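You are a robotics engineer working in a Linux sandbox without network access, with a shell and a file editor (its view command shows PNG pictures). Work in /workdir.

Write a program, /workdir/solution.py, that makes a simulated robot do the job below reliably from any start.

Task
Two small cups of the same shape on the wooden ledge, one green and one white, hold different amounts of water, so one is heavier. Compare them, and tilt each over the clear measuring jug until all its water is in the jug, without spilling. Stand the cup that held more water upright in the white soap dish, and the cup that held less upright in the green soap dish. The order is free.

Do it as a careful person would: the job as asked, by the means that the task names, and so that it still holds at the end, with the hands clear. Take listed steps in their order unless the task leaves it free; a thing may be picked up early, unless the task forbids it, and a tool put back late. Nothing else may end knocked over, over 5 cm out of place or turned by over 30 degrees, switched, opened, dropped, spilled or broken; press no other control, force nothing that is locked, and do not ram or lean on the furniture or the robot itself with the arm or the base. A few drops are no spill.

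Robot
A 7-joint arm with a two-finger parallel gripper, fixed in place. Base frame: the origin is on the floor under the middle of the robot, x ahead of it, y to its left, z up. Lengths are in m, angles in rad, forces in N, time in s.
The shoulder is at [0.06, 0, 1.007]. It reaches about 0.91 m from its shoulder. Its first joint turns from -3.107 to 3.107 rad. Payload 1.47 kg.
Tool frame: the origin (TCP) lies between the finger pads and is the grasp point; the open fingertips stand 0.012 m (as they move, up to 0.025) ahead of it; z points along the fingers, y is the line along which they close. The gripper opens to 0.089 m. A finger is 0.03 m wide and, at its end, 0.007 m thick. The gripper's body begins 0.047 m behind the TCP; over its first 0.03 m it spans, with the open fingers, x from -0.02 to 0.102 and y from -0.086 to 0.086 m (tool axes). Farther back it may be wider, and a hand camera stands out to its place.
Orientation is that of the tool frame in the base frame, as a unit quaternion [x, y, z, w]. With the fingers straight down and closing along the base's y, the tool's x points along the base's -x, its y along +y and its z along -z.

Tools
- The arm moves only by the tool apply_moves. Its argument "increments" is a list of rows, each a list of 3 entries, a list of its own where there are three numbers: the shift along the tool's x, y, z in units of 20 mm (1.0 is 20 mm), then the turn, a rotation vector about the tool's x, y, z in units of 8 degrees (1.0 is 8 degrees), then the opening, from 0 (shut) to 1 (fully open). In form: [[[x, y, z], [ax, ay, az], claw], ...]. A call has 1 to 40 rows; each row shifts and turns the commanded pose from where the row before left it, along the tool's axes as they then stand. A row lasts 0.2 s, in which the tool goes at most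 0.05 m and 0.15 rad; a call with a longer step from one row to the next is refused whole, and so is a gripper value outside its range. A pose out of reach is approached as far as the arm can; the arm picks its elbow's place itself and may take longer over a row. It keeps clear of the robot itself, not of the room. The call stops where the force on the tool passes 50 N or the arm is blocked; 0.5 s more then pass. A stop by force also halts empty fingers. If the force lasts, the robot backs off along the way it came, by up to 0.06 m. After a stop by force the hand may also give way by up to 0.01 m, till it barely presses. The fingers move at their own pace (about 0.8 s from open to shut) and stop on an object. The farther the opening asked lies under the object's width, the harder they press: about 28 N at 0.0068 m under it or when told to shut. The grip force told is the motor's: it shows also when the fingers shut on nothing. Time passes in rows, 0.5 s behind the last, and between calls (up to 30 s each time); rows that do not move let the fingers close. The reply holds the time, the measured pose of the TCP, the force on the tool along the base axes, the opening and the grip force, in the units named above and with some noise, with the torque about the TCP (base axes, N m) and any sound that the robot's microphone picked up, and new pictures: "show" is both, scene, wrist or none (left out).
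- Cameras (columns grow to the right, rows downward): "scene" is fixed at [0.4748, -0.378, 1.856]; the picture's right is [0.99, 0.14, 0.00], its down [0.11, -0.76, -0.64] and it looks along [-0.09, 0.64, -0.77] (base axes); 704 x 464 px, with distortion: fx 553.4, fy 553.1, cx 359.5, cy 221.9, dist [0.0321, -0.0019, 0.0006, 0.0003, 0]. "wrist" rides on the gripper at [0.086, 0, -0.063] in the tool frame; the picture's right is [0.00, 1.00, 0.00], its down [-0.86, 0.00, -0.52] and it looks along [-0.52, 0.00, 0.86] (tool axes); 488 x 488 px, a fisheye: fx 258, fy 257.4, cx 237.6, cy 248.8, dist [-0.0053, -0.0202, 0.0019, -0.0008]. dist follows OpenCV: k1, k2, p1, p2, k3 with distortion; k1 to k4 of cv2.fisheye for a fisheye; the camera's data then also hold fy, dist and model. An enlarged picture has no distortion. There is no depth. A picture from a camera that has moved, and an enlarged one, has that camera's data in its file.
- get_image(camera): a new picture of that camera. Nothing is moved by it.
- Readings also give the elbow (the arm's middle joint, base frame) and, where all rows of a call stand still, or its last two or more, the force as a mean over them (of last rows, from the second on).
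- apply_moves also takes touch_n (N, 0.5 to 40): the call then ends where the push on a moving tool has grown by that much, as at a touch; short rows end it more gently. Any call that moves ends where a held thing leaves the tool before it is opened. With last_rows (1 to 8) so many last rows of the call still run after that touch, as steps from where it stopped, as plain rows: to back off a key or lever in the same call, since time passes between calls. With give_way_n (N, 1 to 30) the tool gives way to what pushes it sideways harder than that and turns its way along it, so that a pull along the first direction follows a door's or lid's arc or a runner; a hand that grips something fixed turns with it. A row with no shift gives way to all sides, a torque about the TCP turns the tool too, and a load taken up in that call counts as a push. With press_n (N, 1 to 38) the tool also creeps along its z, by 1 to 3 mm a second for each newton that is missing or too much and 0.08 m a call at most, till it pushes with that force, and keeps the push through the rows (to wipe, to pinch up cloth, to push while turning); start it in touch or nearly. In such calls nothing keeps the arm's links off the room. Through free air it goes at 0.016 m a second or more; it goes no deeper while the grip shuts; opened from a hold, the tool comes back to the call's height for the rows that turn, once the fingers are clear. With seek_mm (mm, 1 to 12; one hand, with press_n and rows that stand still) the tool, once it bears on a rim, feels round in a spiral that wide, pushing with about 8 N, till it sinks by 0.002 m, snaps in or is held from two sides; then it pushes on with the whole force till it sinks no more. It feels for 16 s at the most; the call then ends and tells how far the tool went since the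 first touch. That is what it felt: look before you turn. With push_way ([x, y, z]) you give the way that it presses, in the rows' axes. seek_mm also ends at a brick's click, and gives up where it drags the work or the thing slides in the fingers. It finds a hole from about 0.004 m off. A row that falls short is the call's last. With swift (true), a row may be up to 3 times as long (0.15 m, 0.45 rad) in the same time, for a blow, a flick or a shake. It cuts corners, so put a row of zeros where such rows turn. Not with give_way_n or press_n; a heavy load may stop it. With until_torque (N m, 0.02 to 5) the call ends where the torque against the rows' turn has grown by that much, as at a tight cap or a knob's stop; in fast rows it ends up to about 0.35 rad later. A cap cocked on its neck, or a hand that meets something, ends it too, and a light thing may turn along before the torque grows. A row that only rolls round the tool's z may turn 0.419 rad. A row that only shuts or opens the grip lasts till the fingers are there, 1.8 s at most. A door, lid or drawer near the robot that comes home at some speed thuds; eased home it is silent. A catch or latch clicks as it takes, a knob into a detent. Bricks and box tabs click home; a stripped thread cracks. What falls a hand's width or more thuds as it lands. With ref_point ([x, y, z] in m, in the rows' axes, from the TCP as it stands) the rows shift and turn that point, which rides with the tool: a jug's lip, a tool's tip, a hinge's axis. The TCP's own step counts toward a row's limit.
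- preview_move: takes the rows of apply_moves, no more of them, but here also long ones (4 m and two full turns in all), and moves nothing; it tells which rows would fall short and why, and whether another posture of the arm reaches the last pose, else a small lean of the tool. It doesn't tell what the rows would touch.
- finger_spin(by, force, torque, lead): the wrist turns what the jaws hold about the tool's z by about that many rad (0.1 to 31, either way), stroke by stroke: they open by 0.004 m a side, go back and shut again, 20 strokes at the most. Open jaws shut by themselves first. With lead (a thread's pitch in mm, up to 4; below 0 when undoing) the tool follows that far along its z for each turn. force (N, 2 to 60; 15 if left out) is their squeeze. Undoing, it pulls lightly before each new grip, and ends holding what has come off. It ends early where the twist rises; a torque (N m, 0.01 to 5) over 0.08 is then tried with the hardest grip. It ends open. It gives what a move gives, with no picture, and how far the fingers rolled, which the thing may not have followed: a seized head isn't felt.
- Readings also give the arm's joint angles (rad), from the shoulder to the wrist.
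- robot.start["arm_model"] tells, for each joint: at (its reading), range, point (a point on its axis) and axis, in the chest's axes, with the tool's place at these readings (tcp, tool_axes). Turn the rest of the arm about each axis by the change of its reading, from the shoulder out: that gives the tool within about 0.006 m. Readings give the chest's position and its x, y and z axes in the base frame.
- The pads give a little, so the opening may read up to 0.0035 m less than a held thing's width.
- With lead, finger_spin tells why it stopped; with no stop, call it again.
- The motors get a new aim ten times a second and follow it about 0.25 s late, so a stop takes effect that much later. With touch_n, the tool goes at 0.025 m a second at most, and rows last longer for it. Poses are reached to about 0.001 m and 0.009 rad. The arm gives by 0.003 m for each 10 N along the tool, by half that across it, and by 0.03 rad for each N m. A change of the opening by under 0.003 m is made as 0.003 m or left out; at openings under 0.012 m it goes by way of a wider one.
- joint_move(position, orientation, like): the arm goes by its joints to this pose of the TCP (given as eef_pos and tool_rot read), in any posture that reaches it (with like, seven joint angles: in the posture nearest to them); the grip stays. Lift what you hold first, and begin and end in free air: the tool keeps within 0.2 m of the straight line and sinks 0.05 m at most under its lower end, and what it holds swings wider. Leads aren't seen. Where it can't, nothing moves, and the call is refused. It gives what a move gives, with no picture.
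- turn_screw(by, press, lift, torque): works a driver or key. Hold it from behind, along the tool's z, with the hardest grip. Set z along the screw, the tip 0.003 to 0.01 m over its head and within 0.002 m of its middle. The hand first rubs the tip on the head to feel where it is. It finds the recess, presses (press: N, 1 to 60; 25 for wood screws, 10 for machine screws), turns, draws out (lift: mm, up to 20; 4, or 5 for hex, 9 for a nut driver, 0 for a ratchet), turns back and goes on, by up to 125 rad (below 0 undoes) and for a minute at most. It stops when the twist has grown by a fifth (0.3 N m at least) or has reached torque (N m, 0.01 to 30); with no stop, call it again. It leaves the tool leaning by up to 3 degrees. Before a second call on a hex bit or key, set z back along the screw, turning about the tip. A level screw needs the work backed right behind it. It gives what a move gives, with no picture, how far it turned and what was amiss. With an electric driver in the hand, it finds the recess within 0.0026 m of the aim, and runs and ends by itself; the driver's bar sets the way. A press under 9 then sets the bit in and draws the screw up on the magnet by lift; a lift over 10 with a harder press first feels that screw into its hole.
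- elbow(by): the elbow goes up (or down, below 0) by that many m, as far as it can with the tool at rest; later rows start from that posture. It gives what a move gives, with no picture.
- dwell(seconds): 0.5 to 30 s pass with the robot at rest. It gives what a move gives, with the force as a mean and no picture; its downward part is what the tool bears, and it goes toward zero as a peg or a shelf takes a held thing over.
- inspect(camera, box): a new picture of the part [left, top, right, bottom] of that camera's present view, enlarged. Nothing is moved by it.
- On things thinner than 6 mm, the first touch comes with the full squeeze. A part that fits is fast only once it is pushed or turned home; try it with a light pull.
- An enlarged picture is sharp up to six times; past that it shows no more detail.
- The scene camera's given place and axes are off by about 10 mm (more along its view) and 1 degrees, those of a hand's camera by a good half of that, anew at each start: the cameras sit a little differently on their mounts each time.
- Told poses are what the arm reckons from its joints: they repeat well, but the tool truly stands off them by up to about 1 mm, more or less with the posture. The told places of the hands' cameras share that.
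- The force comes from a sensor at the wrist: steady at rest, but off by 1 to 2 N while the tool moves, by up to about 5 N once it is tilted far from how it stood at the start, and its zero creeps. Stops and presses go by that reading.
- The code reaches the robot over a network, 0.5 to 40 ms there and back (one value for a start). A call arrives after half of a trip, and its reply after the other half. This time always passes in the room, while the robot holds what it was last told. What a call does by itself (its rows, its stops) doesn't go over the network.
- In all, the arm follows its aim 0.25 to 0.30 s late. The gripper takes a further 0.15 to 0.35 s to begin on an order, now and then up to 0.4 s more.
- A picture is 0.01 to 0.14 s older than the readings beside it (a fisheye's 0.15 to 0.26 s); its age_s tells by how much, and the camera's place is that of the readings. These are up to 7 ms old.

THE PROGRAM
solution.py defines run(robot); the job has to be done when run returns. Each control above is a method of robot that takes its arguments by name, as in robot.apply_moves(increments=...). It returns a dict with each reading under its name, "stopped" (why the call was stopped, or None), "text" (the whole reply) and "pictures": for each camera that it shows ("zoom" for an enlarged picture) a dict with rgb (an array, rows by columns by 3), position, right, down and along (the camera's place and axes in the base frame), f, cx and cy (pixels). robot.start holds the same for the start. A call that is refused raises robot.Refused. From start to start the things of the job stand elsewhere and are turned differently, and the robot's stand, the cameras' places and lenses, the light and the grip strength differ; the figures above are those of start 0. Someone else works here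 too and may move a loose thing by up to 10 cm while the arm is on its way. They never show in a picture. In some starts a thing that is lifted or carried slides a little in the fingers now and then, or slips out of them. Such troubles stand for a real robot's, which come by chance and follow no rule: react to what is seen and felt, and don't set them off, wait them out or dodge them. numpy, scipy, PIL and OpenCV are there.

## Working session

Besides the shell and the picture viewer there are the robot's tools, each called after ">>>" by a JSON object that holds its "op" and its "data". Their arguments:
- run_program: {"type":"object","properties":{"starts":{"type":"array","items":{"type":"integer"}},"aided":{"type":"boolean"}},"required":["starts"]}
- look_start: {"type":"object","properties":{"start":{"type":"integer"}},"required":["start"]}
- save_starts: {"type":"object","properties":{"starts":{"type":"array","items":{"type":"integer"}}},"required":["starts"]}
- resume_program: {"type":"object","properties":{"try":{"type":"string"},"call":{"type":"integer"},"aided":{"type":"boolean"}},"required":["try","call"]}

Start 0 reads:
time: 0.0
eef_pos: [0.2293, 0.2236, 1.3256]
tool_rot: [0.0, 1.0, 0.0, 0.001]
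contact_force: [0.0, 0.0, 0.0]
torque: [0.0, 0.0, 0.0]
opening: 0.0889
grip_force: 0.3
joint angles: [0.948, -0.25, -0.016, 1.173, -0.007, 2.22, -2.213]
elbow: [0.0481, -0.0181, 1.304]
chest position: [-0.0, 0.0001, 1.0069]
chest axes: [[1.0, -0.0002, 0.0], [0.0002, 1.0, 0.0], [0.0, 0.0, 1.0]]
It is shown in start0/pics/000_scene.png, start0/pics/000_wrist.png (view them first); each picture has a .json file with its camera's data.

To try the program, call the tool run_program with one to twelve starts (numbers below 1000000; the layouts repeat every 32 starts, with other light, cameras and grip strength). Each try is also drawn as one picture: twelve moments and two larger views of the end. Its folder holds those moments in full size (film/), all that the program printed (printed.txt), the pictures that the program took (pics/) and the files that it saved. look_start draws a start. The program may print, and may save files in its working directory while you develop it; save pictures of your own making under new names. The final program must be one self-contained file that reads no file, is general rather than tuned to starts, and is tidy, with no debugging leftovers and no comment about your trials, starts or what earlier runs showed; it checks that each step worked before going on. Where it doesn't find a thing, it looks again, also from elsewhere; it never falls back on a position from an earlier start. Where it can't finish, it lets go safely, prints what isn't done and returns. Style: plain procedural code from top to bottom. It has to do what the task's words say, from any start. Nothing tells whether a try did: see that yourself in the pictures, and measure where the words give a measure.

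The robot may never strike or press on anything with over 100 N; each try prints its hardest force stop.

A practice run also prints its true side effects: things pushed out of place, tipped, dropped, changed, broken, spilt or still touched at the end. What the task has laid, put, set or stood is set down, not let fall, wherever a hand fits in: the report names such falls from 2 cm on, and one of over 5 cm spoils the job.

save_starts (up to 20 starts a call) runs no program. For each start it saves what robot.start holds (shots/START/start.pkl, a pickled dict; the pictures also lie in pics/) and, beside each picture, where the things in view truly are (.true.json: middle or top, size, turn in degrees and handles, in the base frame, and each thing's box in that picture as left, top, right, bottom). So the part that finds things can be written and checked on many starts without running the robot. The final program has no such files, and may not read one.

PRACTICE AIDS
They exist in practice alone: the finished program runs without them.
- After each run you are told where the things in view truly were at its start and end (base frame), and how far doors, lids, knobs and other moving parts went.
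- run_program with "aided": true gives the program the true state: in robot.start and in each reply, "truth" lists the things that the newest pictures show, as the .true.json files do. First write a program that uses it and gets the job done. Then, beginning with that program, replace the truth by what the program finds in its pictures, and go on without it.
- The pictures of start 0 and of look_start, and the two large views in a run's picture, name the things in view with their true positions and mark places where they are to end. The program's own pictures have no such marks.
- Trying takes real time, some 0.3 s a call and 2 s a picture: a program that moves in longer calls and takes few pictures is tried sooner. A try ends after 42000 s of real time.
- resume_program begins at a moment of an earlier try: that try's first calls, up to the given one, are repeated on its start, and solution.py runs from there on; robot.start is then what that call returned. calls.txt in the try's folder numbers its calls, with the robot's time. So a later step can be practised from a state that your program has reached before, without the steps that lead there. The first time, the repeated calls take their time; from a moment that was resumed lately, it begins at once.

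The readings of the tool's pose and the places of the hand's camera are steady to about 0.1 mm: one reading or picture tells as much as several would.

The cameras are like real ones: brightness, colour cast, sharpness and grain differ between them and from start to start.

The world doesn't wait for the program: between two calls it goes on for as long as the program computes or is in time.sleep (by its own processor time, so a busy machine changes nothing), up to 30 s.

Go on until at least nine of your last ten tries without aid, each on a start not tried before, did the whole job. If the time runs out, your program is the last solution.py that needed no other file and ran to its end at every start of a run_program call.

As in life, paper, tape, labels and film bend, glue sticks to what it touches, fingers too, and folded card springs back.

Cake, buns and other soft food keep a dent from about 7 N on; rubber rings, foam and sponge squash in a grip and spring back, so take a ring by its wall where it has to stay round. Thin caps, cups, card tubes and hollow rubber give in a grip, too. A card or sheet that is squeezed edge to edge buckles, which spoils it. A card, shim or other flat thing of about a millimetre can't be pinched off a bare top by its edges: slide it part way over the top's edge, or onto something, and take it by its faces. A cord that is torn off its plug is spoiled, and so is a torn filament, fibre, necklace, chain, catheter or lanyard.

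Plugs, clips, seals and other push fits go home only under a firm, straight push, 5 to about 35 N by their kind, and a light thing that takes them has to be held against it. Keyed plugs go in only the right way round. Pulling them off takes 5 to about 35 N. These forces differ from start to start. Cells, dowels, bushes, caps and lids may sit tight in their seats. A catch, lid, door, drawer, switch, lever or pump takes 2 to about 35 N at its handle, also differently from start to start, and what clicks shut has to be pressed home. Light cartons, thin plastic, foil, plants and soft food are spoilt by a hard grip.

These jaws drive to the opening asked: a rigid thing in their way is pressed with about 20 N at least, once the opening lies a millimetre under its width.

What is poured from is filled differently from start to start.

```bash
cd /workdir; ls -laR . | head -50; cat start0/pics/*.json; nproc; free -g; python3 -c "import cv2, numpy, scipy; print(cv2.__version__, numpy.__version__, scipy.__version__)"
```

```text
.:
total 16
drwxr-xr-x  4 agent agent 4096 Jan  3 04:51 .
drwxr-xr-x 22 root  root  4096 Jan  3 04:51 ..
drwxr-xr-x  2 agent agent 4096 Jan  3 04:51 pics
drwxr-xr-x  3 agent agent 4096 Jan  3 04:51 start0

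./pics:
total 8
drwxr-xr-x 2 agent agent 4096 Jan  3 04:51 .
drwxr-xr-x 4 agent agent 4096 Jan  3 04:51 ..

./start0:
total 12
drwxr-xr-x 3 agent agent 4096 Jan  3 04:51 .
drwxr-xr-x 4 agent agent 4096 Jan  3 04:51 ..
drwxr-xr-x 2 agent agent 4096 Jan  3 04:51 pics

./start0/pics:
total 968
drwxr-xr-x 2 agent agent   4096 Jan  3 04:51 .
drwxr-xr-x 3 agent agent   4096 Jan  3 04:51 ..
-rw-r--r-- 1 agent agent    272 Jan  1  1970 000_scene.json
-rw-r--r-- 1 agent agent 559894 Jan  1  1970 000_scene.png
-rw-r--r-- 1 agent agent    274 Jan  1  1970 000_wrist.json
-rw-r--r-- 1 agent agent 412241 Jan  1  1970 000_wrist.png
{"position": [0.4748, -0.378, 1.856], "right": [0.9902, 0.1397, 0.0], "down": [0.107, -0.7585, -0.6429], "along": [-0.0898, 0.6366, -0.766], "f": 553.4, "cx": 359.5, "cy": 221.9, "fy": 553.1, "dist": [0.0321, -0.0019, 0.0006, 0.0003, 0], "model": "radial", "age_s": 0.062}{"position": [0.1431, 0.224, 1.3895], "right": [0.0017, 1.0, -0.0018], "down": [0.8557, -0.0005, 0.5174], "along": [0.5175, -0.0024, -0.8557], "f": 258.0, "cx": 237.6, "cy": 248.8, "fy": 257.4, "dist": [-0.0053, -0.0202, 0.0019, -0.0008], "model": "fisheye", "age_s": 0.173}2
               total        used        free      shared  buff/cache   available
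Mem:               3           0           3           0           0           3
Swap:              0           0           0
4.12.0 2.3.5 1.16.1
```

View /workdir/start0/pics/000_scene.png

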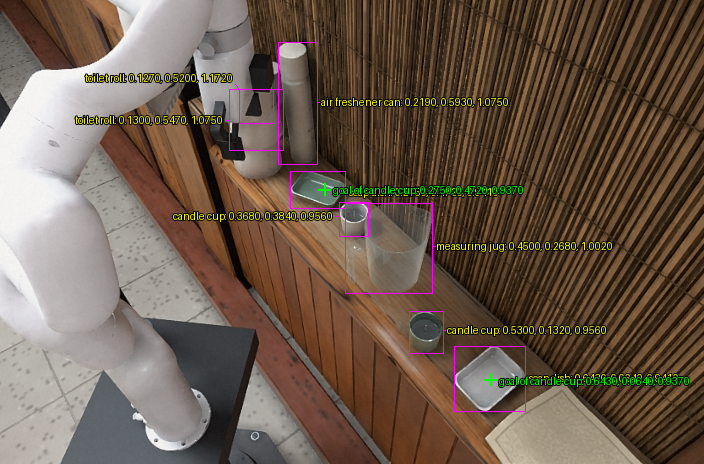

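View /workdir/start0/pics/000_wrist.png

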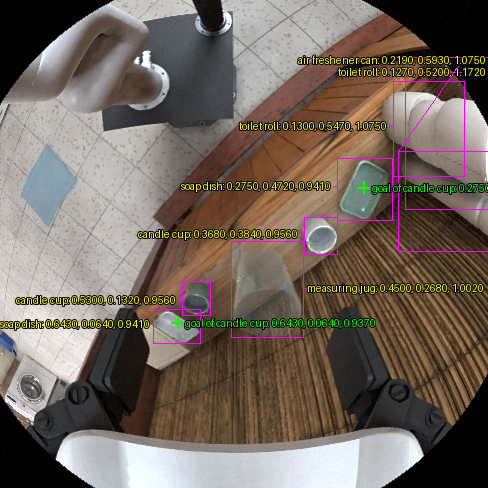

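>>> {"op": "save_starts", "data": {"starts": [0,1,2,3,4,5,6,7,8,9,10,11,12,13,14,15,16,17,18,19]}}

```text
shots/0: start.pkl, pics/000_scene.true.json, pics/000_wrist.true.json
shots/1: start.pkl, pics/000_scene.true.json, pics/000_wrist.true.json
shots/2: start.pkl, pics/000_scene.true.json, pics/000_wrist.true.json
shots/3: start.pkl, pics/000_scene.true.json, pics/000_wrist.true.json
shots/4: start.pkl, pics/000_scene.true.json, pics/000_wrist.true.json
shots/5: start.pkl, pics/000_scene.true.json, pics/000_wrist.true.json
shots/6: start.pkl, pics/000_scene.true.json, pics/000_wrist.true.json
shots/7: start.pkl, pics/000_scene.true.json, pics/000_wrist.true.json
shots/8: start.pkl, pics/000_scene.true.json, pics/000_wrist.true.json
shots/9: start.pkl, pics/000_scene.true.json, pics/000_wrist.true.json
shots/10: start.pkl, pics/000_scene.true.json, pics/000_wrist.true.json
shots/11: start.pkl, pics/000_scene.true.json, pics/000_wrist.true.json
shots/12: start.pkl, pics/000_scene.true.json, pics/000_wrist.true.json
shots/13: start.pkl, pics/000_scene.true.json, pics/000_wrist.true.json
shots/14: start.pkl, pics/000_scene.true.json, pics/000_wrist.true.json
shots/15: start.pkl, pics/000_scene.true.json, pics/000_wrist.true.json
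shots/16: start.pkl, pics/000_scene.true.json, pics/000_wrist.true.json
shots/17: start.pkl, pics/000_scene.true.json, pics/000_wrist.true.json
shots/18: start.pkl, pics/000_scene.true.json, pics/000_wrist.true.json
shots/19: start.pkl, pics/000_scene.true.json, pics/000_wrist.true.json
```

```bash
cd /workdir; ls -R shots/0; cat shots/0/pics/000_scene.true.json; echo; python3 -c "
import pickle
d=pickle.load(open('shots/0/start.pkl','rb'))
for k,v in d.items():
    if k=='pictures':
        for c,p in v.items():
            print(c,{a:(b if a!='rgb' else b.shape) for a,b in p.items()})
    else: print(k,v)
"
```

```text
shots/0:
pics
start.pkl

shots/0/pics:
000_scene.json
000_scene.png
000_scene.true.json
000_wrist.json
000_wrist.png
000_wrist.true.json
{"time_s": 0.0, "things": [{"name": "candle cup", "centre": [0.53, 0.132, 0.956], "size": [0.06, 0.06, 0.053], "yaw": 104.0, "tilt": 0, "foot_top_z": [0.93, 0.983], "box": [409, 311, 443, 353]}, {"name": "measuring jug", "centre": [0.45, 0.268, 1.002], "size": [0.173, 0.12, 0.145], "yaw": -147.0, "tilt": 0, "foot_top_z": [0.93, 1.075], "handles": [[0.383, 0.224, 1.01]], "box": [345, 203, 432, 293]}, {"name": "soap dish", "centre": [0.643, 0.064, 0.941], "size": [0.11, 0.078, 0.022], "yaw": 45.0, "tilt": 0, "foot_top_z": [0.93, 0.952], "box": [454, 346, 525, 411]}, {"name": "candle cup", "centre": [0.368, 0.384, 0.956], "size": [0.06, 0.06, 0.053], "yaw": 162.0, "tilt": 0, "foot_top_z": [0.93, 0.983], "box": [339, 202, 368, 236]}, {"name": "soap dish", "centre": [0.275, 0.472, 0.941], "size": [0.11, 0.078, 0.022], "yaw": 161.0, "tilt": 0, "foot_top_z": [0.93, 0.952], "box": [290, 171, 345, 208]}, {"name": "toilet roll", "centre": [0.127, 0.52, 1.172], "size": [0.112, 0.112, 0.097], "yaw": -25.0, "tilt": 0, "foot_top_z":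 [1.124, 1.221], "box": [239, 89, 273, 123]}, {"name": "toilet roll", "centre": [0.13, 0.547, 1.075], "size": [0.112, 0.112, 0.097], "yaw": 25.0, "tilt": 0, "foot_top_z": [1.027, 1.124], "box": [229, 89, 283, 150]}, {"name": "air freshener can", "centre": [0.219, 0.593, 1.075], "size": [0.06, 0.06, 0.29], "yaw": 105.0, "tilt": 0, "foot_top_z": [0.93, 1.22], "box": [278, 42, 317, 164]}]}
stopped None
text time: 0.0
eef_pos: [0.2293, 0.2236, 1.3256]
tool_rot: [0.0, 1.0, 0.0, 0.001]
contact_force: [0.0, 0.0, 0.0]
torque: [0.0, 0.0, 0.0]
opening: 0.0889
grip_force: 0.3
joint angles: [0.948, -0.25, -0.016, 1.173, -0.007, 2.22, -2.213]
elbow: [0.0481, -0.0181, 1.304]
chest position: [-0.0, 0.0001, 1.0069]
chest axes: [[1.0, -0.0002, 0.0], [0.0002, 1.0, 0.0], [0.0, 0.0, 1.0]]
time 0.0
eef_pos [0.2293, 0.2236, 1.3256]
tool_rot [0.0, 1.0, 0.0, 0.001]
contact_force [0.0, 0.0, 0.0]
torque [0.0, 0.0, 0.0]
opening 0.0889
grip_force 0.3
joint angles [0.948, -0.25, -0.016, 1.173, -0.007, 2.22, -2.213]
elbow [0.0481, -0.0181, 1.304]
chest position [-0.0, 0.0001, 1.0069]
chest axes [[1.0, -0.0002, 0.0], [0.0002, 1.0, 0.0], [0.0, 0.0, 1.0]]
scene {'position': array([ 0.4748, -0.378 ,  1.856 ]), 'right': array([0.9902, 0.1397, 0.    ]), 'down': array([ 0.107 , -0.7585, -0.6429]), 'along': array([-0.0898,  0.6366, -0.766 ]), 'f': 553.4, 'cx': 359.5, 'cy': 221.9, 'fy': 553.1, 'dist': array([ 0.0321, -0.0019,  0.0006,  0.0003,  0.    ]), 'model': 'radial', 'age_s': 0.062, 'rgb': (464, 704, 3)}
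wrist {'position': array([0.1431, 0.224 , 1.3895]), 'right': array([ 0.0017,  1.    , -0.0018]), 'down': array([ 8.557e-01, -5.000e-04,  5.174e-01]), 'along': array([ 0.5175, -0.0024, -0.8557]), 'f': 258.0, 'cx': 237.6, 'cy': 248.8, 'fy': 257.4, 'dist': array([-0.0053, -0.0202,  0.0019, -0.0008]), 'model': 'fisheye', 'age_s': 0.173, 'rgb': (488, 488, 3)}
arm_model {'at': [0.94754, -0.25028, -0.01536, 1.17251, -0.00628, 2.21919, -2.21238], 'range': [[-3.05433, 3.05433], [-2.02458, 2.05949], [-3.05433, 3.05433], [-0.05236, 3.15905], [-3.05433, 3.05433], [-1.65806, 3.10669], [-3.05433, 3.05433]], 'point': [[0.06, 0.0, 0.0], [0.06, 0.0, 0.0], [0.0176, -0.0589, 0.2839], [0.048, -0.0181, 0.2969], [0.1835, 0.1629, 0.5655], [0.1835, 0.1629, 0.5655], [0.2291, 0.2237, 0.4685]], 'axis': [[0.0, 0.0, 1.0], [-0.812, 0.5837, 0.0], [-0.1446, -0.2011, 0.9688], [-0.8032, 0.5958, 0.0038], [0.4766, 0.6387, 0.6041], [-0.8009, 0.5988, -0.0012], [0.0011, -0.0006, -1.0]], 'slides': [False, False, False, False, False, False, False], 'tcp': [0.2293, 0.2236, 0.3188], 'tool_axes': [[-1.0, 0.0004, -0.0011], [0.0004, 1.0, -0.0006], [0.0011, -0.0006, -1.0]]}
```

```bash
cd /workdir; python3 -c "
import pickle,json
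for s in range(20):
    d=pickle.load(open(f'shots/{s}/start.pkl','rb'))
    print('---',s,d['eef_pos'],d['tool_rot'],d['chest position'],d['joint angles'], d['pictures']['scene']['position'], d['pictures']['scene']['rgb'].shape, d['pictures']['wrist']['rgb'].shape, d['pictures']['wrist']['f'])
    seen=[]
    for c in ('scene','wrist'):
        for t in json.load(open(f'shots/{s}/pics/000_{c}.true.json'))['things']:
            if t['centre'] in seen: continue
            seen.append(t['centre'])
            print('  ',c[0],t['name'],t['centre'],t['size'],t['yaw'],t['foot_top_z'],t.get('handles',''))
" | head -150
python3 -c "
import cv2,numpy as np
for k in range(0,20,6):
  ims=[cv2.imread(f'/workdir/shots/{s}/pics/000_scene.png') for s in range(k,min(k+6,20))]
  ims=[cv2.resize(i,(704,464)) for i in ims]
  while len(ims)<6: ims.append(ims[0]*0)
  cv2.imwrite(f'/workdir/pics/m_scene{k}.png',np.vstack([np.hstack(ims[i:i+2]) for i in (0,2,4)]))
"
```

```text
--- 0 [0.2293, 0.2236, 1.3256] [0.0, 1.0, 0.0, 0.001] [-0.0, 0.0001, 1.0069] [0.948, -0.25, -0.016, 1.173, -0.007, 2.22, -2.213] [ 0.4748 -0.378   1.856 ] (464, 704, 3) (488, 488, 3) 258.0
   s candle cup [0.53, 0.132, 0.956] [0.06, 0.06, 0.053] 104.0 [0.93, 0.983] 
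   s measuring jug [0.45, 0.268, 1.002] [0.173, 0.12, 0.145] -147.0 [0.93, 1.075] [[0.383, 0.224, 1.01]]
   s soap dish [0.643, 0.064, 0.941] [0.11, 0.078, 0.022] 45.0 [0.93, 0.952] 
   s candle cup [0.368, 0.384, 0.956] [0.06, 0.06, 0.053] 162.0 [0.93, 0.983] 
   s soap dish [0.275, 0.472, 0.941] [0.11, 0.078, 0.022] 161.0 [0.93, 0.952] 
   s toilet roll [0.127, 0.52, 1.172] [0.112, 0.112, 0.097] -25.0 [1.124, 1.221] 
   s toilet roll [0.13, 0.547, 1.075] [0.112, 0.112, 0.097] 25.0 [1.027, 1.124] 
   s air freshener can [0.219, 0.593, 1.075] [0.06, 0.06, 0.29] 105.0 [0.93, 1.22] 
--- 1 [0.3178, -0.0416, 1.3258] [0.001, 1.0, 0.0, 0.0] [0.0001, -0.0001, 1.007] [-0.724, -0.337, 0.325, 1.218, 0.134, 2.241, 2.81] [ 0.6852 -0.2792  1.876 ] (464, 704, 3) (488, 488, 3) 258.0
   s candle cup [0.537, 0.098, 0.956] [0.06, 0.06, 0.053] -146.0 [0.93, 0.983] 
   s measuring jug [0.481, 0.276, 1.002] [0.173, 0.12, 0.145] 137.0 [0.93, 1.075] [[0.422, 0.331, 1.01]]
   s soap dish [0.643, 0.064, 0.941] [0.11, 0.078, 0.022] 45.0 [0.93, 0.952] 
   s candle cup [0.354, 0.374, 0.956] [0.06, 0.06, 0.053] -73.0 [0.93, 0.983] 
   s soap dish [0.267, 0.481, 0.941] [0.11, 0.078, 0.022] 61.0 [0.93, 0.952] 
--- 2 [0.3199, -0.0188, 1.3262] [-0.001, 1.0, 0.0, 0.001] [0.0001, -0.0, 1.0069] [-1.751, -0.621, 0.625, 1.157, 0.553, 2.431, 2.356] [ 0.6222 -0.4659  1.7307] (464, 704, 3) (488, 488, 3) 258.0
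   s candle cup [0.506, 0.079, 0.956] [0.06, 0.06, 0.053] 31.0 [0.93, 0.983] 
   s measuring jug [0.422, 0.195, 1.002] [0.173, 0.12, 0.145] 31.0 [0.93, 1.075] [[0.491, 0.236, 1.01]]
   s soap dish [0.595, 0.041, 0.941] [0.11, 0.078, 0.022] 45.0 [0.93, 0.952] 
   s candle cup [0.301, 0.259, 0.956] [0.06, 0.06, 0.053] -134.0 [0.93, 0.983] 
   s soap dish [0.252, 0.458, 0.941] [0.11, 0.078, 0.022] -73.0 [0.93, 0.952] 
--- 3 [0.3137, -0.0674, 1.3264] [-0.001, 1.0, -0.001, 0.001] [-0.0001, -0.0001, 1.0071] [-0.752, -0.326, 0.29, 1.215, 0.113, 2.236, 2.733] [ 0.6017 -0.3608  1.8107] (464, 704, 3) (488, 488, 3) 258.0
   s candle cup [0.588, 0.201, 0.956] [0.06, 0.06, 0.053] -157.0 [0.93, 0.983] 
   s measuring jug [0.456, 0.265, 1.002] [0.173, 0.12, 0.145] 135.0 [0.93, 1.075] [[0.4, 0.322, 1.01]]
   s soap dish [0.643, 0.064, 0.941] [0.11, 0.078, 0.022] 45.0 [0.93, 0.952] 
   s candle cup [0.365, 0.372, 0.956] [0.06, 0.06, 0.053] -151.0 [0.93, 0.983] 
   s soap dish [0.21, 0.412, 0.941] [0.11, 0.078, 0.022] 132.0 [0.93, 0.952] 
--- 4 [0.2162, 0.2366, 1.3254] [-0.001, 1.0, 0.0, -0.001] [-0.0002, 0.0001, 1.007] [0.908, -0.241, 0.052, 1.162, 0.016, 2.218, -2.175] [ 0.8472 -0.6718  1.8692] (464, 704, 3) (488, 488, 3) 258.0
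   s candle cup [0.552, 0.127, 0.956] [0.06, 0.06, 0.053] 45.0 [0.93, 0.983] 
   s measuring jug [0.465, 0.254, 1.002] [0.173, 0.12, 0.145] 157.0 [0.93, 1.075] [[0.391, 0.285, 1.01]]
   s soap dish [0.643, 0.064, 0.941] [0.11, 0.078, 0.022] 45.0 [0.93, 0.952] 
   s candle cup [0.351, 0.379, 0.956] [0.06, 0.06, 0.053] 12.0 [0.93, 0.983] 
   s soap dish [0.269, 0.438, 0.941] [0.11, 0.078, 0.022] 45.0 [0.93, 0.952] 
   s toilet roll [0.127, 0.52, 1.172] [0.112, 0.112, 0.097] -25.0 [1.124, 1.221] 
   s toilet roll [0.13, 0.547, 1.075] [0.112, 0.112, 0.097] 25.0 [1.027, 1.124] 
   s air freshener can [0.219, 0.593, 1.075] [0.06, 0.06, 0.29] 105.0 [0.93, 1.22] 
--- 5 [0.3168, 0.0471, 1.3259] [-0.001, 1.0, 0.0, 0.0] [-0.0001, -0.0, 1.0069] [1.482, -0.485, -0.611, 1.19, -0.375, 2.323, -2.48] [-0.3017 -0.4249  1.666 ] (464, 704, 3) (488, 488, 3) 258.0
   s candle cup [0.415, -0.379, 0.956] [0.06, 0.06, 0.053] -124.0 [0.93, 0.983] 
   s measuring jug [0.486, -0.252, 1.002] [0.173, 0.12, 0.145] 153.0 [0.93, 1.075] [[0.415, -0.215, 1.01]]
   s soap dish [0.29, -0.438, 0.941] [0.11, 0.078, 0.022] 105.0 [0.93, 0.952] 
   s candle cup [0.654, -0.167, 0.956] [0.06, 0.06, 0.053] 153.0 [0.93, 0.983] 
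   s soap dish [0.647, -0.013, 0.941] [0.11, 0.078, 0.022] 126.0 [0.93, 0.952] 
   s toilet roll [0.732, 0.086, 1.172] [0.112, 0.112, 0.097] -115.0 [1.124, 1.221] 
--- 6 [0.0768, 0.3105, 1.3257] [-0.003, 1.0, -0.001, 0.0] [-0.0, -0.0, 1.0069] [1.33, -0.15, 0.145, 1.072, 0.028, 2.22, -1.656] [ 0.4834 -0.2775  1.8708] (464, 704, 3) (488, 488, 3) 258.0
   s candle cup [0.56, 0.153, 0.956] [0.06, 0.06, 0.053] -141.0 [0.93, 0.983] 
   s measuring jug [0.514, 0.308, 1.002] [0.173, 0.12, 0.145] 141.0 [0.93, 1.075] [[0.452, 0.359, 1.01]]
   s soap dish [0.639, 0.09, 0.941] [0.11, 0.078, 0.022] 48.0 [0.93, 0.952] 
   s candle cup [0.427, 0.431, 0.956] [0.06, 0.06, 0.053] -34.0 [0.93, 0.983] 
   s soap dish [0.283, 0.472, 0.941] [0.11, 0.078, 0.022] -142.0 [0.93, 0.952] 
   s toilet roll [0.162, 0.555, 1.172] [0.112, 0.112, 0.097] -25.0 [1.124, 1.221] 
   s toilet roll [0.165, 0.582, 1.075] [0.112, 0.112, 0.097] 25.0 [1.027, 1.124] Traceback (most recent call last):
  File "<string>", line 11, in <module>
    print('  ',c[0],t['name'],t['centre'],t['size'],t['yaw'],t['foot_top_z'],t.get('handles',''))
                                          ~^^^^^^^^
KeyError: 'size'
```

View /workdir/pics/m_scene0.png

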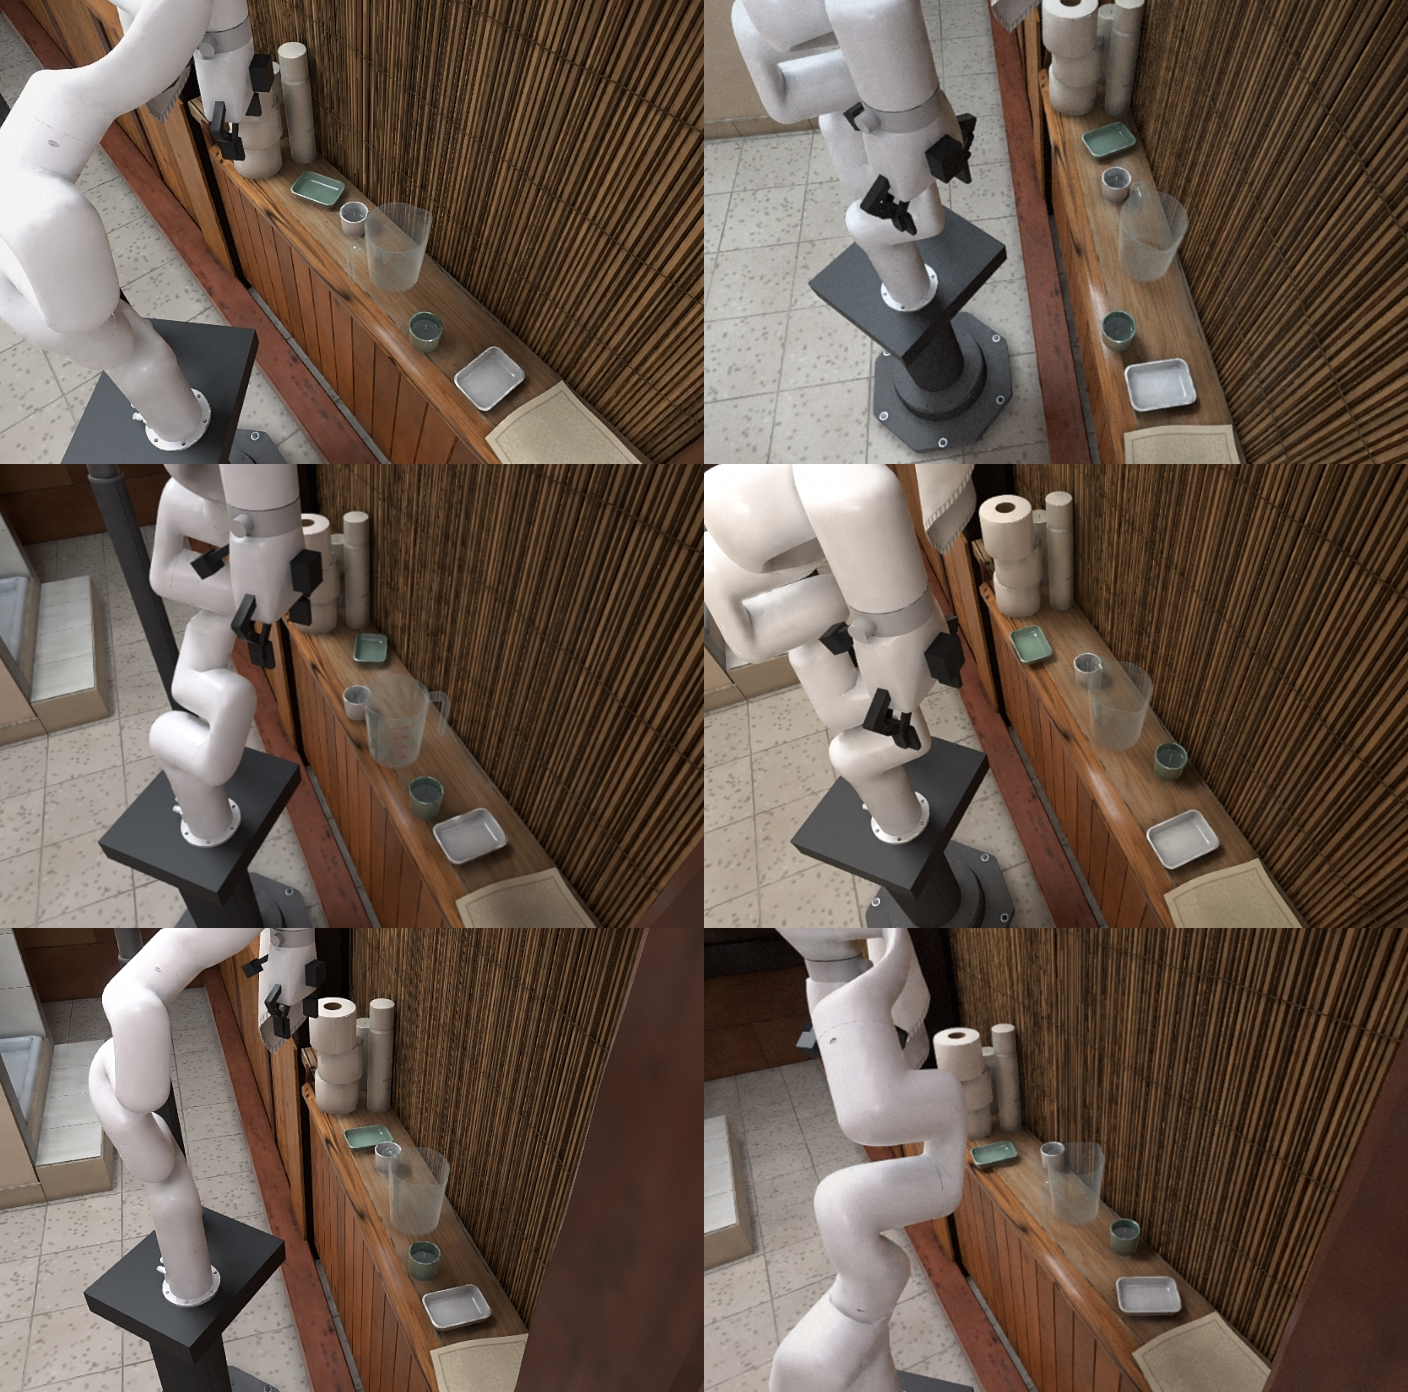

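```bash
cd /workdir; python3 -c "
import pickle,json
import numpy as np
for s in range(6,20):
    d=pickle.load(open(f'shots/{s}/start.pkl','rb'))
    print('---',s,d['eef_pos'],d['tool_rot'],d['chest position'][2],d['joint angles'], d['pictures']['scene']['position'], d['pictures']['scene']['f'], d['pictures']['wrist']['f'])
    seen=[]
    for c in ('scene','wrist'):
        for t in json.load(open(f'shots/{s}/pics/000_{c}.true.json'))['things']:
            if 'size' not in t: print(t); continue
            if t['centre'] in seen or 'toilet' in t['name'] or 'fresh' in t['name']: continue
            seen.append(t['centre'])
            print('  ',c[0],t['name'],t['centre'],t['size'],t['yaw'])
" | head -150
python3 -c "
import cv2,numpy as np
for k in range(0,20,12):
  ims=[cv2.imread(f'/workdir/shots/{s}/pics/000_wrist.png') for s in range(k,min(k+12,20))]
  while len(ims)<12: ims.append(ims[0]*0)
  cv2.imwrite(f'/workdir/pics/m_wrist{k}.png',np.vstack([np.hstack(ims[i:i+4]) for i in (0,4,8)]))
"
```

```text
--- 6 [0.0768, 0.3105, 1.3257] [-0.003, 1.0, -0.001, 0.0] 1.0069 [1.33, -0.15, 0.145, 1.072, 0.028, 2.22, -1.656] [ 0.4834 -0.2775  1.8708] 549.6 258.0
   s candle cup [0.56, 0.153, 0.956] [0.06, 0.06, 0.053] -141.0
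   s measuring jug [0.514, 0.308, 1.002] [0.173, 0.12, 0.145] 141.0
   s soap dish [0.639, 0.09, 0.941] [0.11, 0.078, 0.022] 48.0
   s candle cup [0.427, 0.431, 0.956] [0.06, 0.06, 0.053] -34.0
   s soap dish [0.283, 0.472, 0.941] [0.11, 0.078, 0.022] -142.0
{'name': 'white hand towel', 'centre': [-0.057, 0.685, 1.317], 'corners': [[-0.11, 0.764, 1.305], [-0.07, 0.576, 1.102], [0.018, 0.636, 1.2], [-0.05, 0.784, 1.106]], 'top_z': 1.695, 'own_corners': [[-0.102, 0.633, 1.156], [-0.083, 0.641, 0.986], [-0.11, 0.764, 1.305], [-0.052, 0.685, 1.695]], 'lies_open': 0.1, 'box': [197, -22, 258, 88]}
{'name': 'white hand towel', 'centre': [-0.057, 0.685, 1.317], 'corners': [[-0.11, 0.764, 1.305], [-0.07, 0.576, 1.102], [0.018, 0.636, 1.2], [-0.05, 0.784, 1.106]], 'top_z': 1.695, 'own_corners': [[-0.102, 0.633, 1.156], [-0.083, 0.641, 0.986], [-0.11, 0.764, 1.305], [-0.052, 0.685, 1.695]], 'lies_open': 0.1, 'box': [397, 41, 516, 201]}
--- 7 [0.3418, 0.1913, 1.3259] [0.001, 1.0, 0.0, 0.0] 1.0071 [0.602, -0.04, -0.003, 0.953, 0.0, 2.227, -2.543] [ 0.6246 -0.2554  1.9219] 545.7 258.0
   s candle cup [0.605, 0.191, 0.956] [0.06, 0.06, 0.053] -93.0
   s measuring jug [0.457, 0.247, 1.002] [0.173, 0.12, 0.145] 67.0
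   s soap dish [0.639, 0.06, 0.941] [0.11, 0.078, 0.022] 68.0
   s candle cup [0.304, 0.361, 0.956] [0.06, 0.06, 0.053] -6.0
   s soap dish [0.274, 0.483, 0.941] [0.11, 0.078, 0.022] -150.0
--- 8 [0.3168, 0.046, 1.3251] [0.0, 1.0, -0.001, -0.002] 1.0069 [1.571, -0.515, -0.627, 1.187, -0.414, 2.346, -2.431] [0.3906 0.582  1.6713] 563.3 258.0
   s candle cup [0.364, -0.346, 0.956] [0.06, 0.06, 0.053] -102.0
   s measuring jug [0.476, -0.252, 1.002] [0.173, 0.12, 0.145] -46.0
   s soap dish [0.276, -0.431, 0.941] [0.11, 0.078, 0.022] -45.0
   s candle cup [0.624, -0.196, 0.956] [0.06, 0.06, 0.053] -55.0
   s soap dish [0.653, -0.027, 0.941] [0.11, 0.078, 0.022] 74.0
--- 9 [0.2083, 0.2434, 1.3521] [0.0, 1.0, 0.0, 0.0] 1.0071 [1.072, -0.115, -0.037, 0.913, -0.007, 2.346, -2.11] [ 0.5215 -0.3077  1.8765] 589.8 258.0
   s candle cup [0.585, 0.169, 0.956] [0.06, 0.06, 0.053] 148.0
   s measuring jug [0.429, 0.237, 1.002] [0.173, 0.12, 0.145] 148.0
   s soap dish [0.649, 0.095, 0.941] [0.11, 0.078, 0.022] -143.0
   s candle cup [0.344, 0.397, 0.956] [0.06, 0.06, 0.053] -89.0
   s soap dish [0.229, 0.438, 0.941] [0.11, 0.078, 0.022] 24.0
--- 10 [0.3189, 0.0294, 1.3517] [0.0, 1.0, 0.0, 0.0] 1.0068 [1.58, -0.398, -0.733, 0.97, -0.408, 2.431, -2.573] [ 0.6297 -0.483   1.7081] 489.0 258.0
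   s candle cup [0.559, 0.078, 0.956] [0.06, 0.06, 0.053] 145.0
   s measuring jug [0.481, 0.21, 1.002] [0.173, 0.12, 0.145] 21.0
   s soap dish [0.679, 0.028, 0.941] [0.11, 0.078, 0.022] 45.0
   s candle cup [0.351, 0.278, 0.956] [0.06, 0.06, 0.053] -59.0
   s soap dish [0.287, 0.378, 0.941] [0.11, 0.078, 0.022] -159.0
--- 11 [0.3111, -0.0768, 1.3261] [-0.001, 1.0, 0.0, 0.0] 1.0071 [-0.735, -0.321, 0.258, 1.215, 0.101, 2.234, 2.712] [ 0.771  -0.3345  1.7336] 482.7 258.0
   s candle cup [0.567, 0.175, 0.956] [0.06, 0.06, 0.053] 161.0
   s measuring jug [0.48, 0.269, 1.002] [0.173, 0.12, 0.145] 37.0
   s soap dish [0.648, 0.098, 0.941] [0.11, 0.078, 0.022] 54.0
   s candle cup [0.335, 0.373, 0.956] [0.06, 0.06, 0.053] -36.0
   s soap dish [0.246, 0.426, 0.941] [0.11, 0.078, 0.022] -126.0
--- 12 [0.0821, -0.3094, 1.326] [0.0, 1.0, 0.0, -0.001] 1.0071 [-1.491, -0.154, -0.005, 1.079, -0.003, 2.217, 1.642] [-0.4693 -0.4274  1.6696] 535.2 258.0
   s candle cup [0.198, -0.545, 0.956] [0.06, 0.06, 0.053] 15.0
   s measuring jug [0.279, -0.411, 1.002] [0.173, 0.12, 0.145] 157.0
   s soap dish [0.143, -0.636, 0.941] [0.11, 0.078, 0.022] -51.0
   s candle cup [0.459, -0.354, 0.956] [0.06, 0.06, 0.053] 132.0
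   s soap dish [0.499, -0.212, 0.941] [0.11, 0.078, 0.022] 146.0
--- 13 [0.3074, -0.0913, 1.3263] [0.0, 1.0, -0.001, 0.001] 1.0071 [-0.695, -0.312, 0.204, 1.213, 0.079, 2.231, 2.69] [ 0.4545 -0.424   1.8566] 640.0 258.0
   s candle cup [0.607, 0.133, 0.956] [0.06, 0.06, 0.053] -83.0
   s measuring jug [0.483, 0.239, 1.002] [0.173, 0.12, 0.145] 135.0
   s soap dish [0.704, 0.077, 0.941] [0.11, 0.078, 0.022] 59.0
   s candle cup [0.366, 0.313, 0.956] [0.06, 0.06, 0.053] 45.0
   s soap dish [0.32, 0.423, 0.941] [0.11, 0.078, 0.022] -151.0
--- 14 [0.3206, -0.0184, 1.3257] [-0.001, 1.0, 0.001, 0.0] 1.0069 [-1.892, -0.677, 0.606, 1.14, 0.627, 2.489, 2.264] [ 0.4278 -0.5142  1.7357] 578.6 258.0
   s candle cup [0.554, 0.144, 0.956] [0.06, 0.06, 0.053] -28.0
   s measuring jug [0.492, 0.3, 1.002] [0.173, 0.12, 0.145] 135.0
   s soap dish [0.692, 0.119, 0.941] [0.11, 0.078, 0.022] -163.0
   s candle cup [0.403, 0.416, 0.956] [0.06, 0.06, 0.053] 86.0
   s soap dish [0.299, 0.53, 0.941] [0.11, 0.078, 0.022] -125.0
--- 15 [0.068, 0.3125, 1.3258] [0.001, 1.0, -0.001, 0.0] 1.007 [1.354, -0.145, 0.15, 1.068, 0.026, 2.218, -1.623] [ 0.5599 -0.8135  1.7968] 640.7 258.0
   s candle cup [0.664, 0.278, 0.956] [0.06, 0.06, 0.053] -169.0
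   s measuring jug [0.513, 0.348, 1.002] [0.173, 0.12, 0.145] 47.0
   s soap dish [0.746, 0.17, 0.941] [0.11, 0.078, 0.022] 71.0
   s candle cup [0.465, 0.496, 0.956] [0.06, 0.06, 0.053] 92.0
   s soap dish [0.303, 0.515, 0.941] [0.11, 0.078, 0.022] -169.0
{'name': 'white hand towel', 'centre': [-0.022, 0.721, 1.317], 'corners': [[-0.074, 0.799, 1.305], [-0.034, 0.612, 1.102], [0.053, 0.671, 1.2], [-0.014, 0.819, 1.106]], 'top_z': 1.695, 'own_corners': [[-0.066, 0.668, 1.156], [-0.047, 0.676, 0.986], [-0.074, 0.799, 1.305], [-0.016, 0.721, 1.695]], 'lies_open': 0.1, 'box': [178, -22, 235, 190]}
{'name': 'white hand towel', 'centre': [-0.022, 0.721, 1.317], 'corners': [[-0.074, 0.799, 1.305], [-0.034, 0.612, 1.102], [0.053, 0.671, 1.2], [-0.014, 0.819, 1.106]], 'top_z': 1.695, 'own_corners': [[-0.066, 0.668, 1.156], [-0.047, 0.676, 0.986], [-0.074, 0.799, 1.305], [-0.016, 0.721, 1.695]], 'lies_open': 0.1, 'box': [424, 86, 519, 234]}
--- 16 [0.3122, 0.0709, 1.3265] [0.001, 1.0, 0.0, 0.0] 1.0071 [1.314, -0.412, -0.543, 1.201, -0.276, 2.279, -2.513] [-0.0333  0.508   1.9175] 536.4 258.0
   s candle cup [0.576, 0.148, 0.956] [0.06, 0.06, 0.053] -18.0
   s measuring jug [0.467, 0.288, 1.002] [0.173, 0.12, 0.145] 36.0
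   s soap dish [0.71, 0.137, 0.941] [0.11, 0.078, 0.022] 35.0
   s candle cup [0.364, 0.386, 0.956] [0.06, 0.06, 0.053] 45.0
   s soap dish [0.262, 0.5, 0.941] [0.11, 0.078, 0.022] 66.0
--- 17 [0.1944, 0.3397, 1.3258] [0.0, 1.0, 0.0, 0.0] 1.0071 [1.196, 0.073, -0.002, 0.812, 0.0, 2.257, -1.946] [ 0.4991 -0.5316  1.6501] 491.2 258.0
   s candle cup [0.585, 0.187, 0.956] [0.06, 0.06, 0.053] 135.0
   s measuring jug [0.426, 0.283, 1.002] [0.173, 0.12, 0.145] -143.0
   s soap dish [0.598, 0.051, 0.941] [0.11, 0.078, 0.022] -131.0
   s candle cup [0.334, 0.383, 0.956] [0.06, 0.06, 0.053] -26.0
   s soap dish [0.253, 0.464, 0.941] [0.11, 0.078, 0.022] 70.0
{'name': 'white hand towel', 'centre': [-0.092, 0.65, 1.317], 'corners': [[-0.145, 0.728, 1.305], [-0.105, 0.541, 1.102], [-0.017, 0.601, 1.2], [-0.085, 0.748, 1.106]], 'top_z': 1.695, 'own_corners': [[-0.137, 0.597, 1.156], [-0.118, 0.605, 0.986], [-0.145, 0.728, 1.305], [-0.087, 0.65, 1.695]], 'lies_open': 0.1, 'box': [176, -23, 238, 164]}
   s tall pillar candle [0.137, 0.667, 1.025] [0.06, 0.06, 0.19] 45.0
{'name': 'white hand towel', 'centre': [-0.092, 0.65, 1.317], 'corners': [[-0.145, 0.728, 1.305], [-0.105, 0.541, 1.102], [-0.017, 0.601, 1.2], [-0.085, 0.748, 1.106]], 'top_z': 1.695, 'own_corners': [[-0.137, 0.597, 1.156], [-0.118, 0.605, 0.986], [-0.145, 0.728, 1.305], [-0.087, 0.65, 1.695]], 'lies_open': 0.1, 'box': [374, -8, 471, 61]}
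--- 18 [0.212, 0.2391, 1.3511] [0.001, 1.0, -0.001, -0.001] 1.007 [0.836, -0.126, 0.129, 0.927, 0.024, 2.342, -2.157] [ 0.4272 -0.3983  1.7717] 524.3 258.0
   s candle cup [0.491, 0.144, 0.956] [0.06, 0.06, 0.053] -105.0
   s measuring jug [0.428, 0.293, 1.002] [0.173, 0.12, 0.145] -154.0
   s soap dish [0.608, 0.099, 0.941] [0.11, 0.078, 0.022] 45.0
   s candle cup [0.311, 0.417, 0.956] [0.06, 0.06, 0.053] -72.0
   s soap dish [0.202, 0.455, 0.941] [0.11, 0.078, 0.022] -137.0
--- 19 [0.2664, 0.1784, 1.3262] [0.002, 1.0, 0.001, 0.001] 1.0071 [0.775, -0.274, -0.038, 1.192, -0.012, 2.222, -2.41] [ 0.6408 -0.5103  1.6264] 496.5 258.0
   s candle cup [0.544, 0.072, 0.956] [0.06, 0.06, 0.053] 38.0
   s measuring jug [0.487, 0.234, 1.002] [0.173, 0.12, 0.145] 39.0
   s soap dish [0.672, 0.078, 0.941] [0.11, 0.078, 0.022] 45.0
   s candle cup [0.396, 0.329, 0.956] [0.06, 0.06, 0.053] 76.0
   s soap dish [0.267, 0.413, 0.941] [0.11, 0.078, 0.022] -94.0
```

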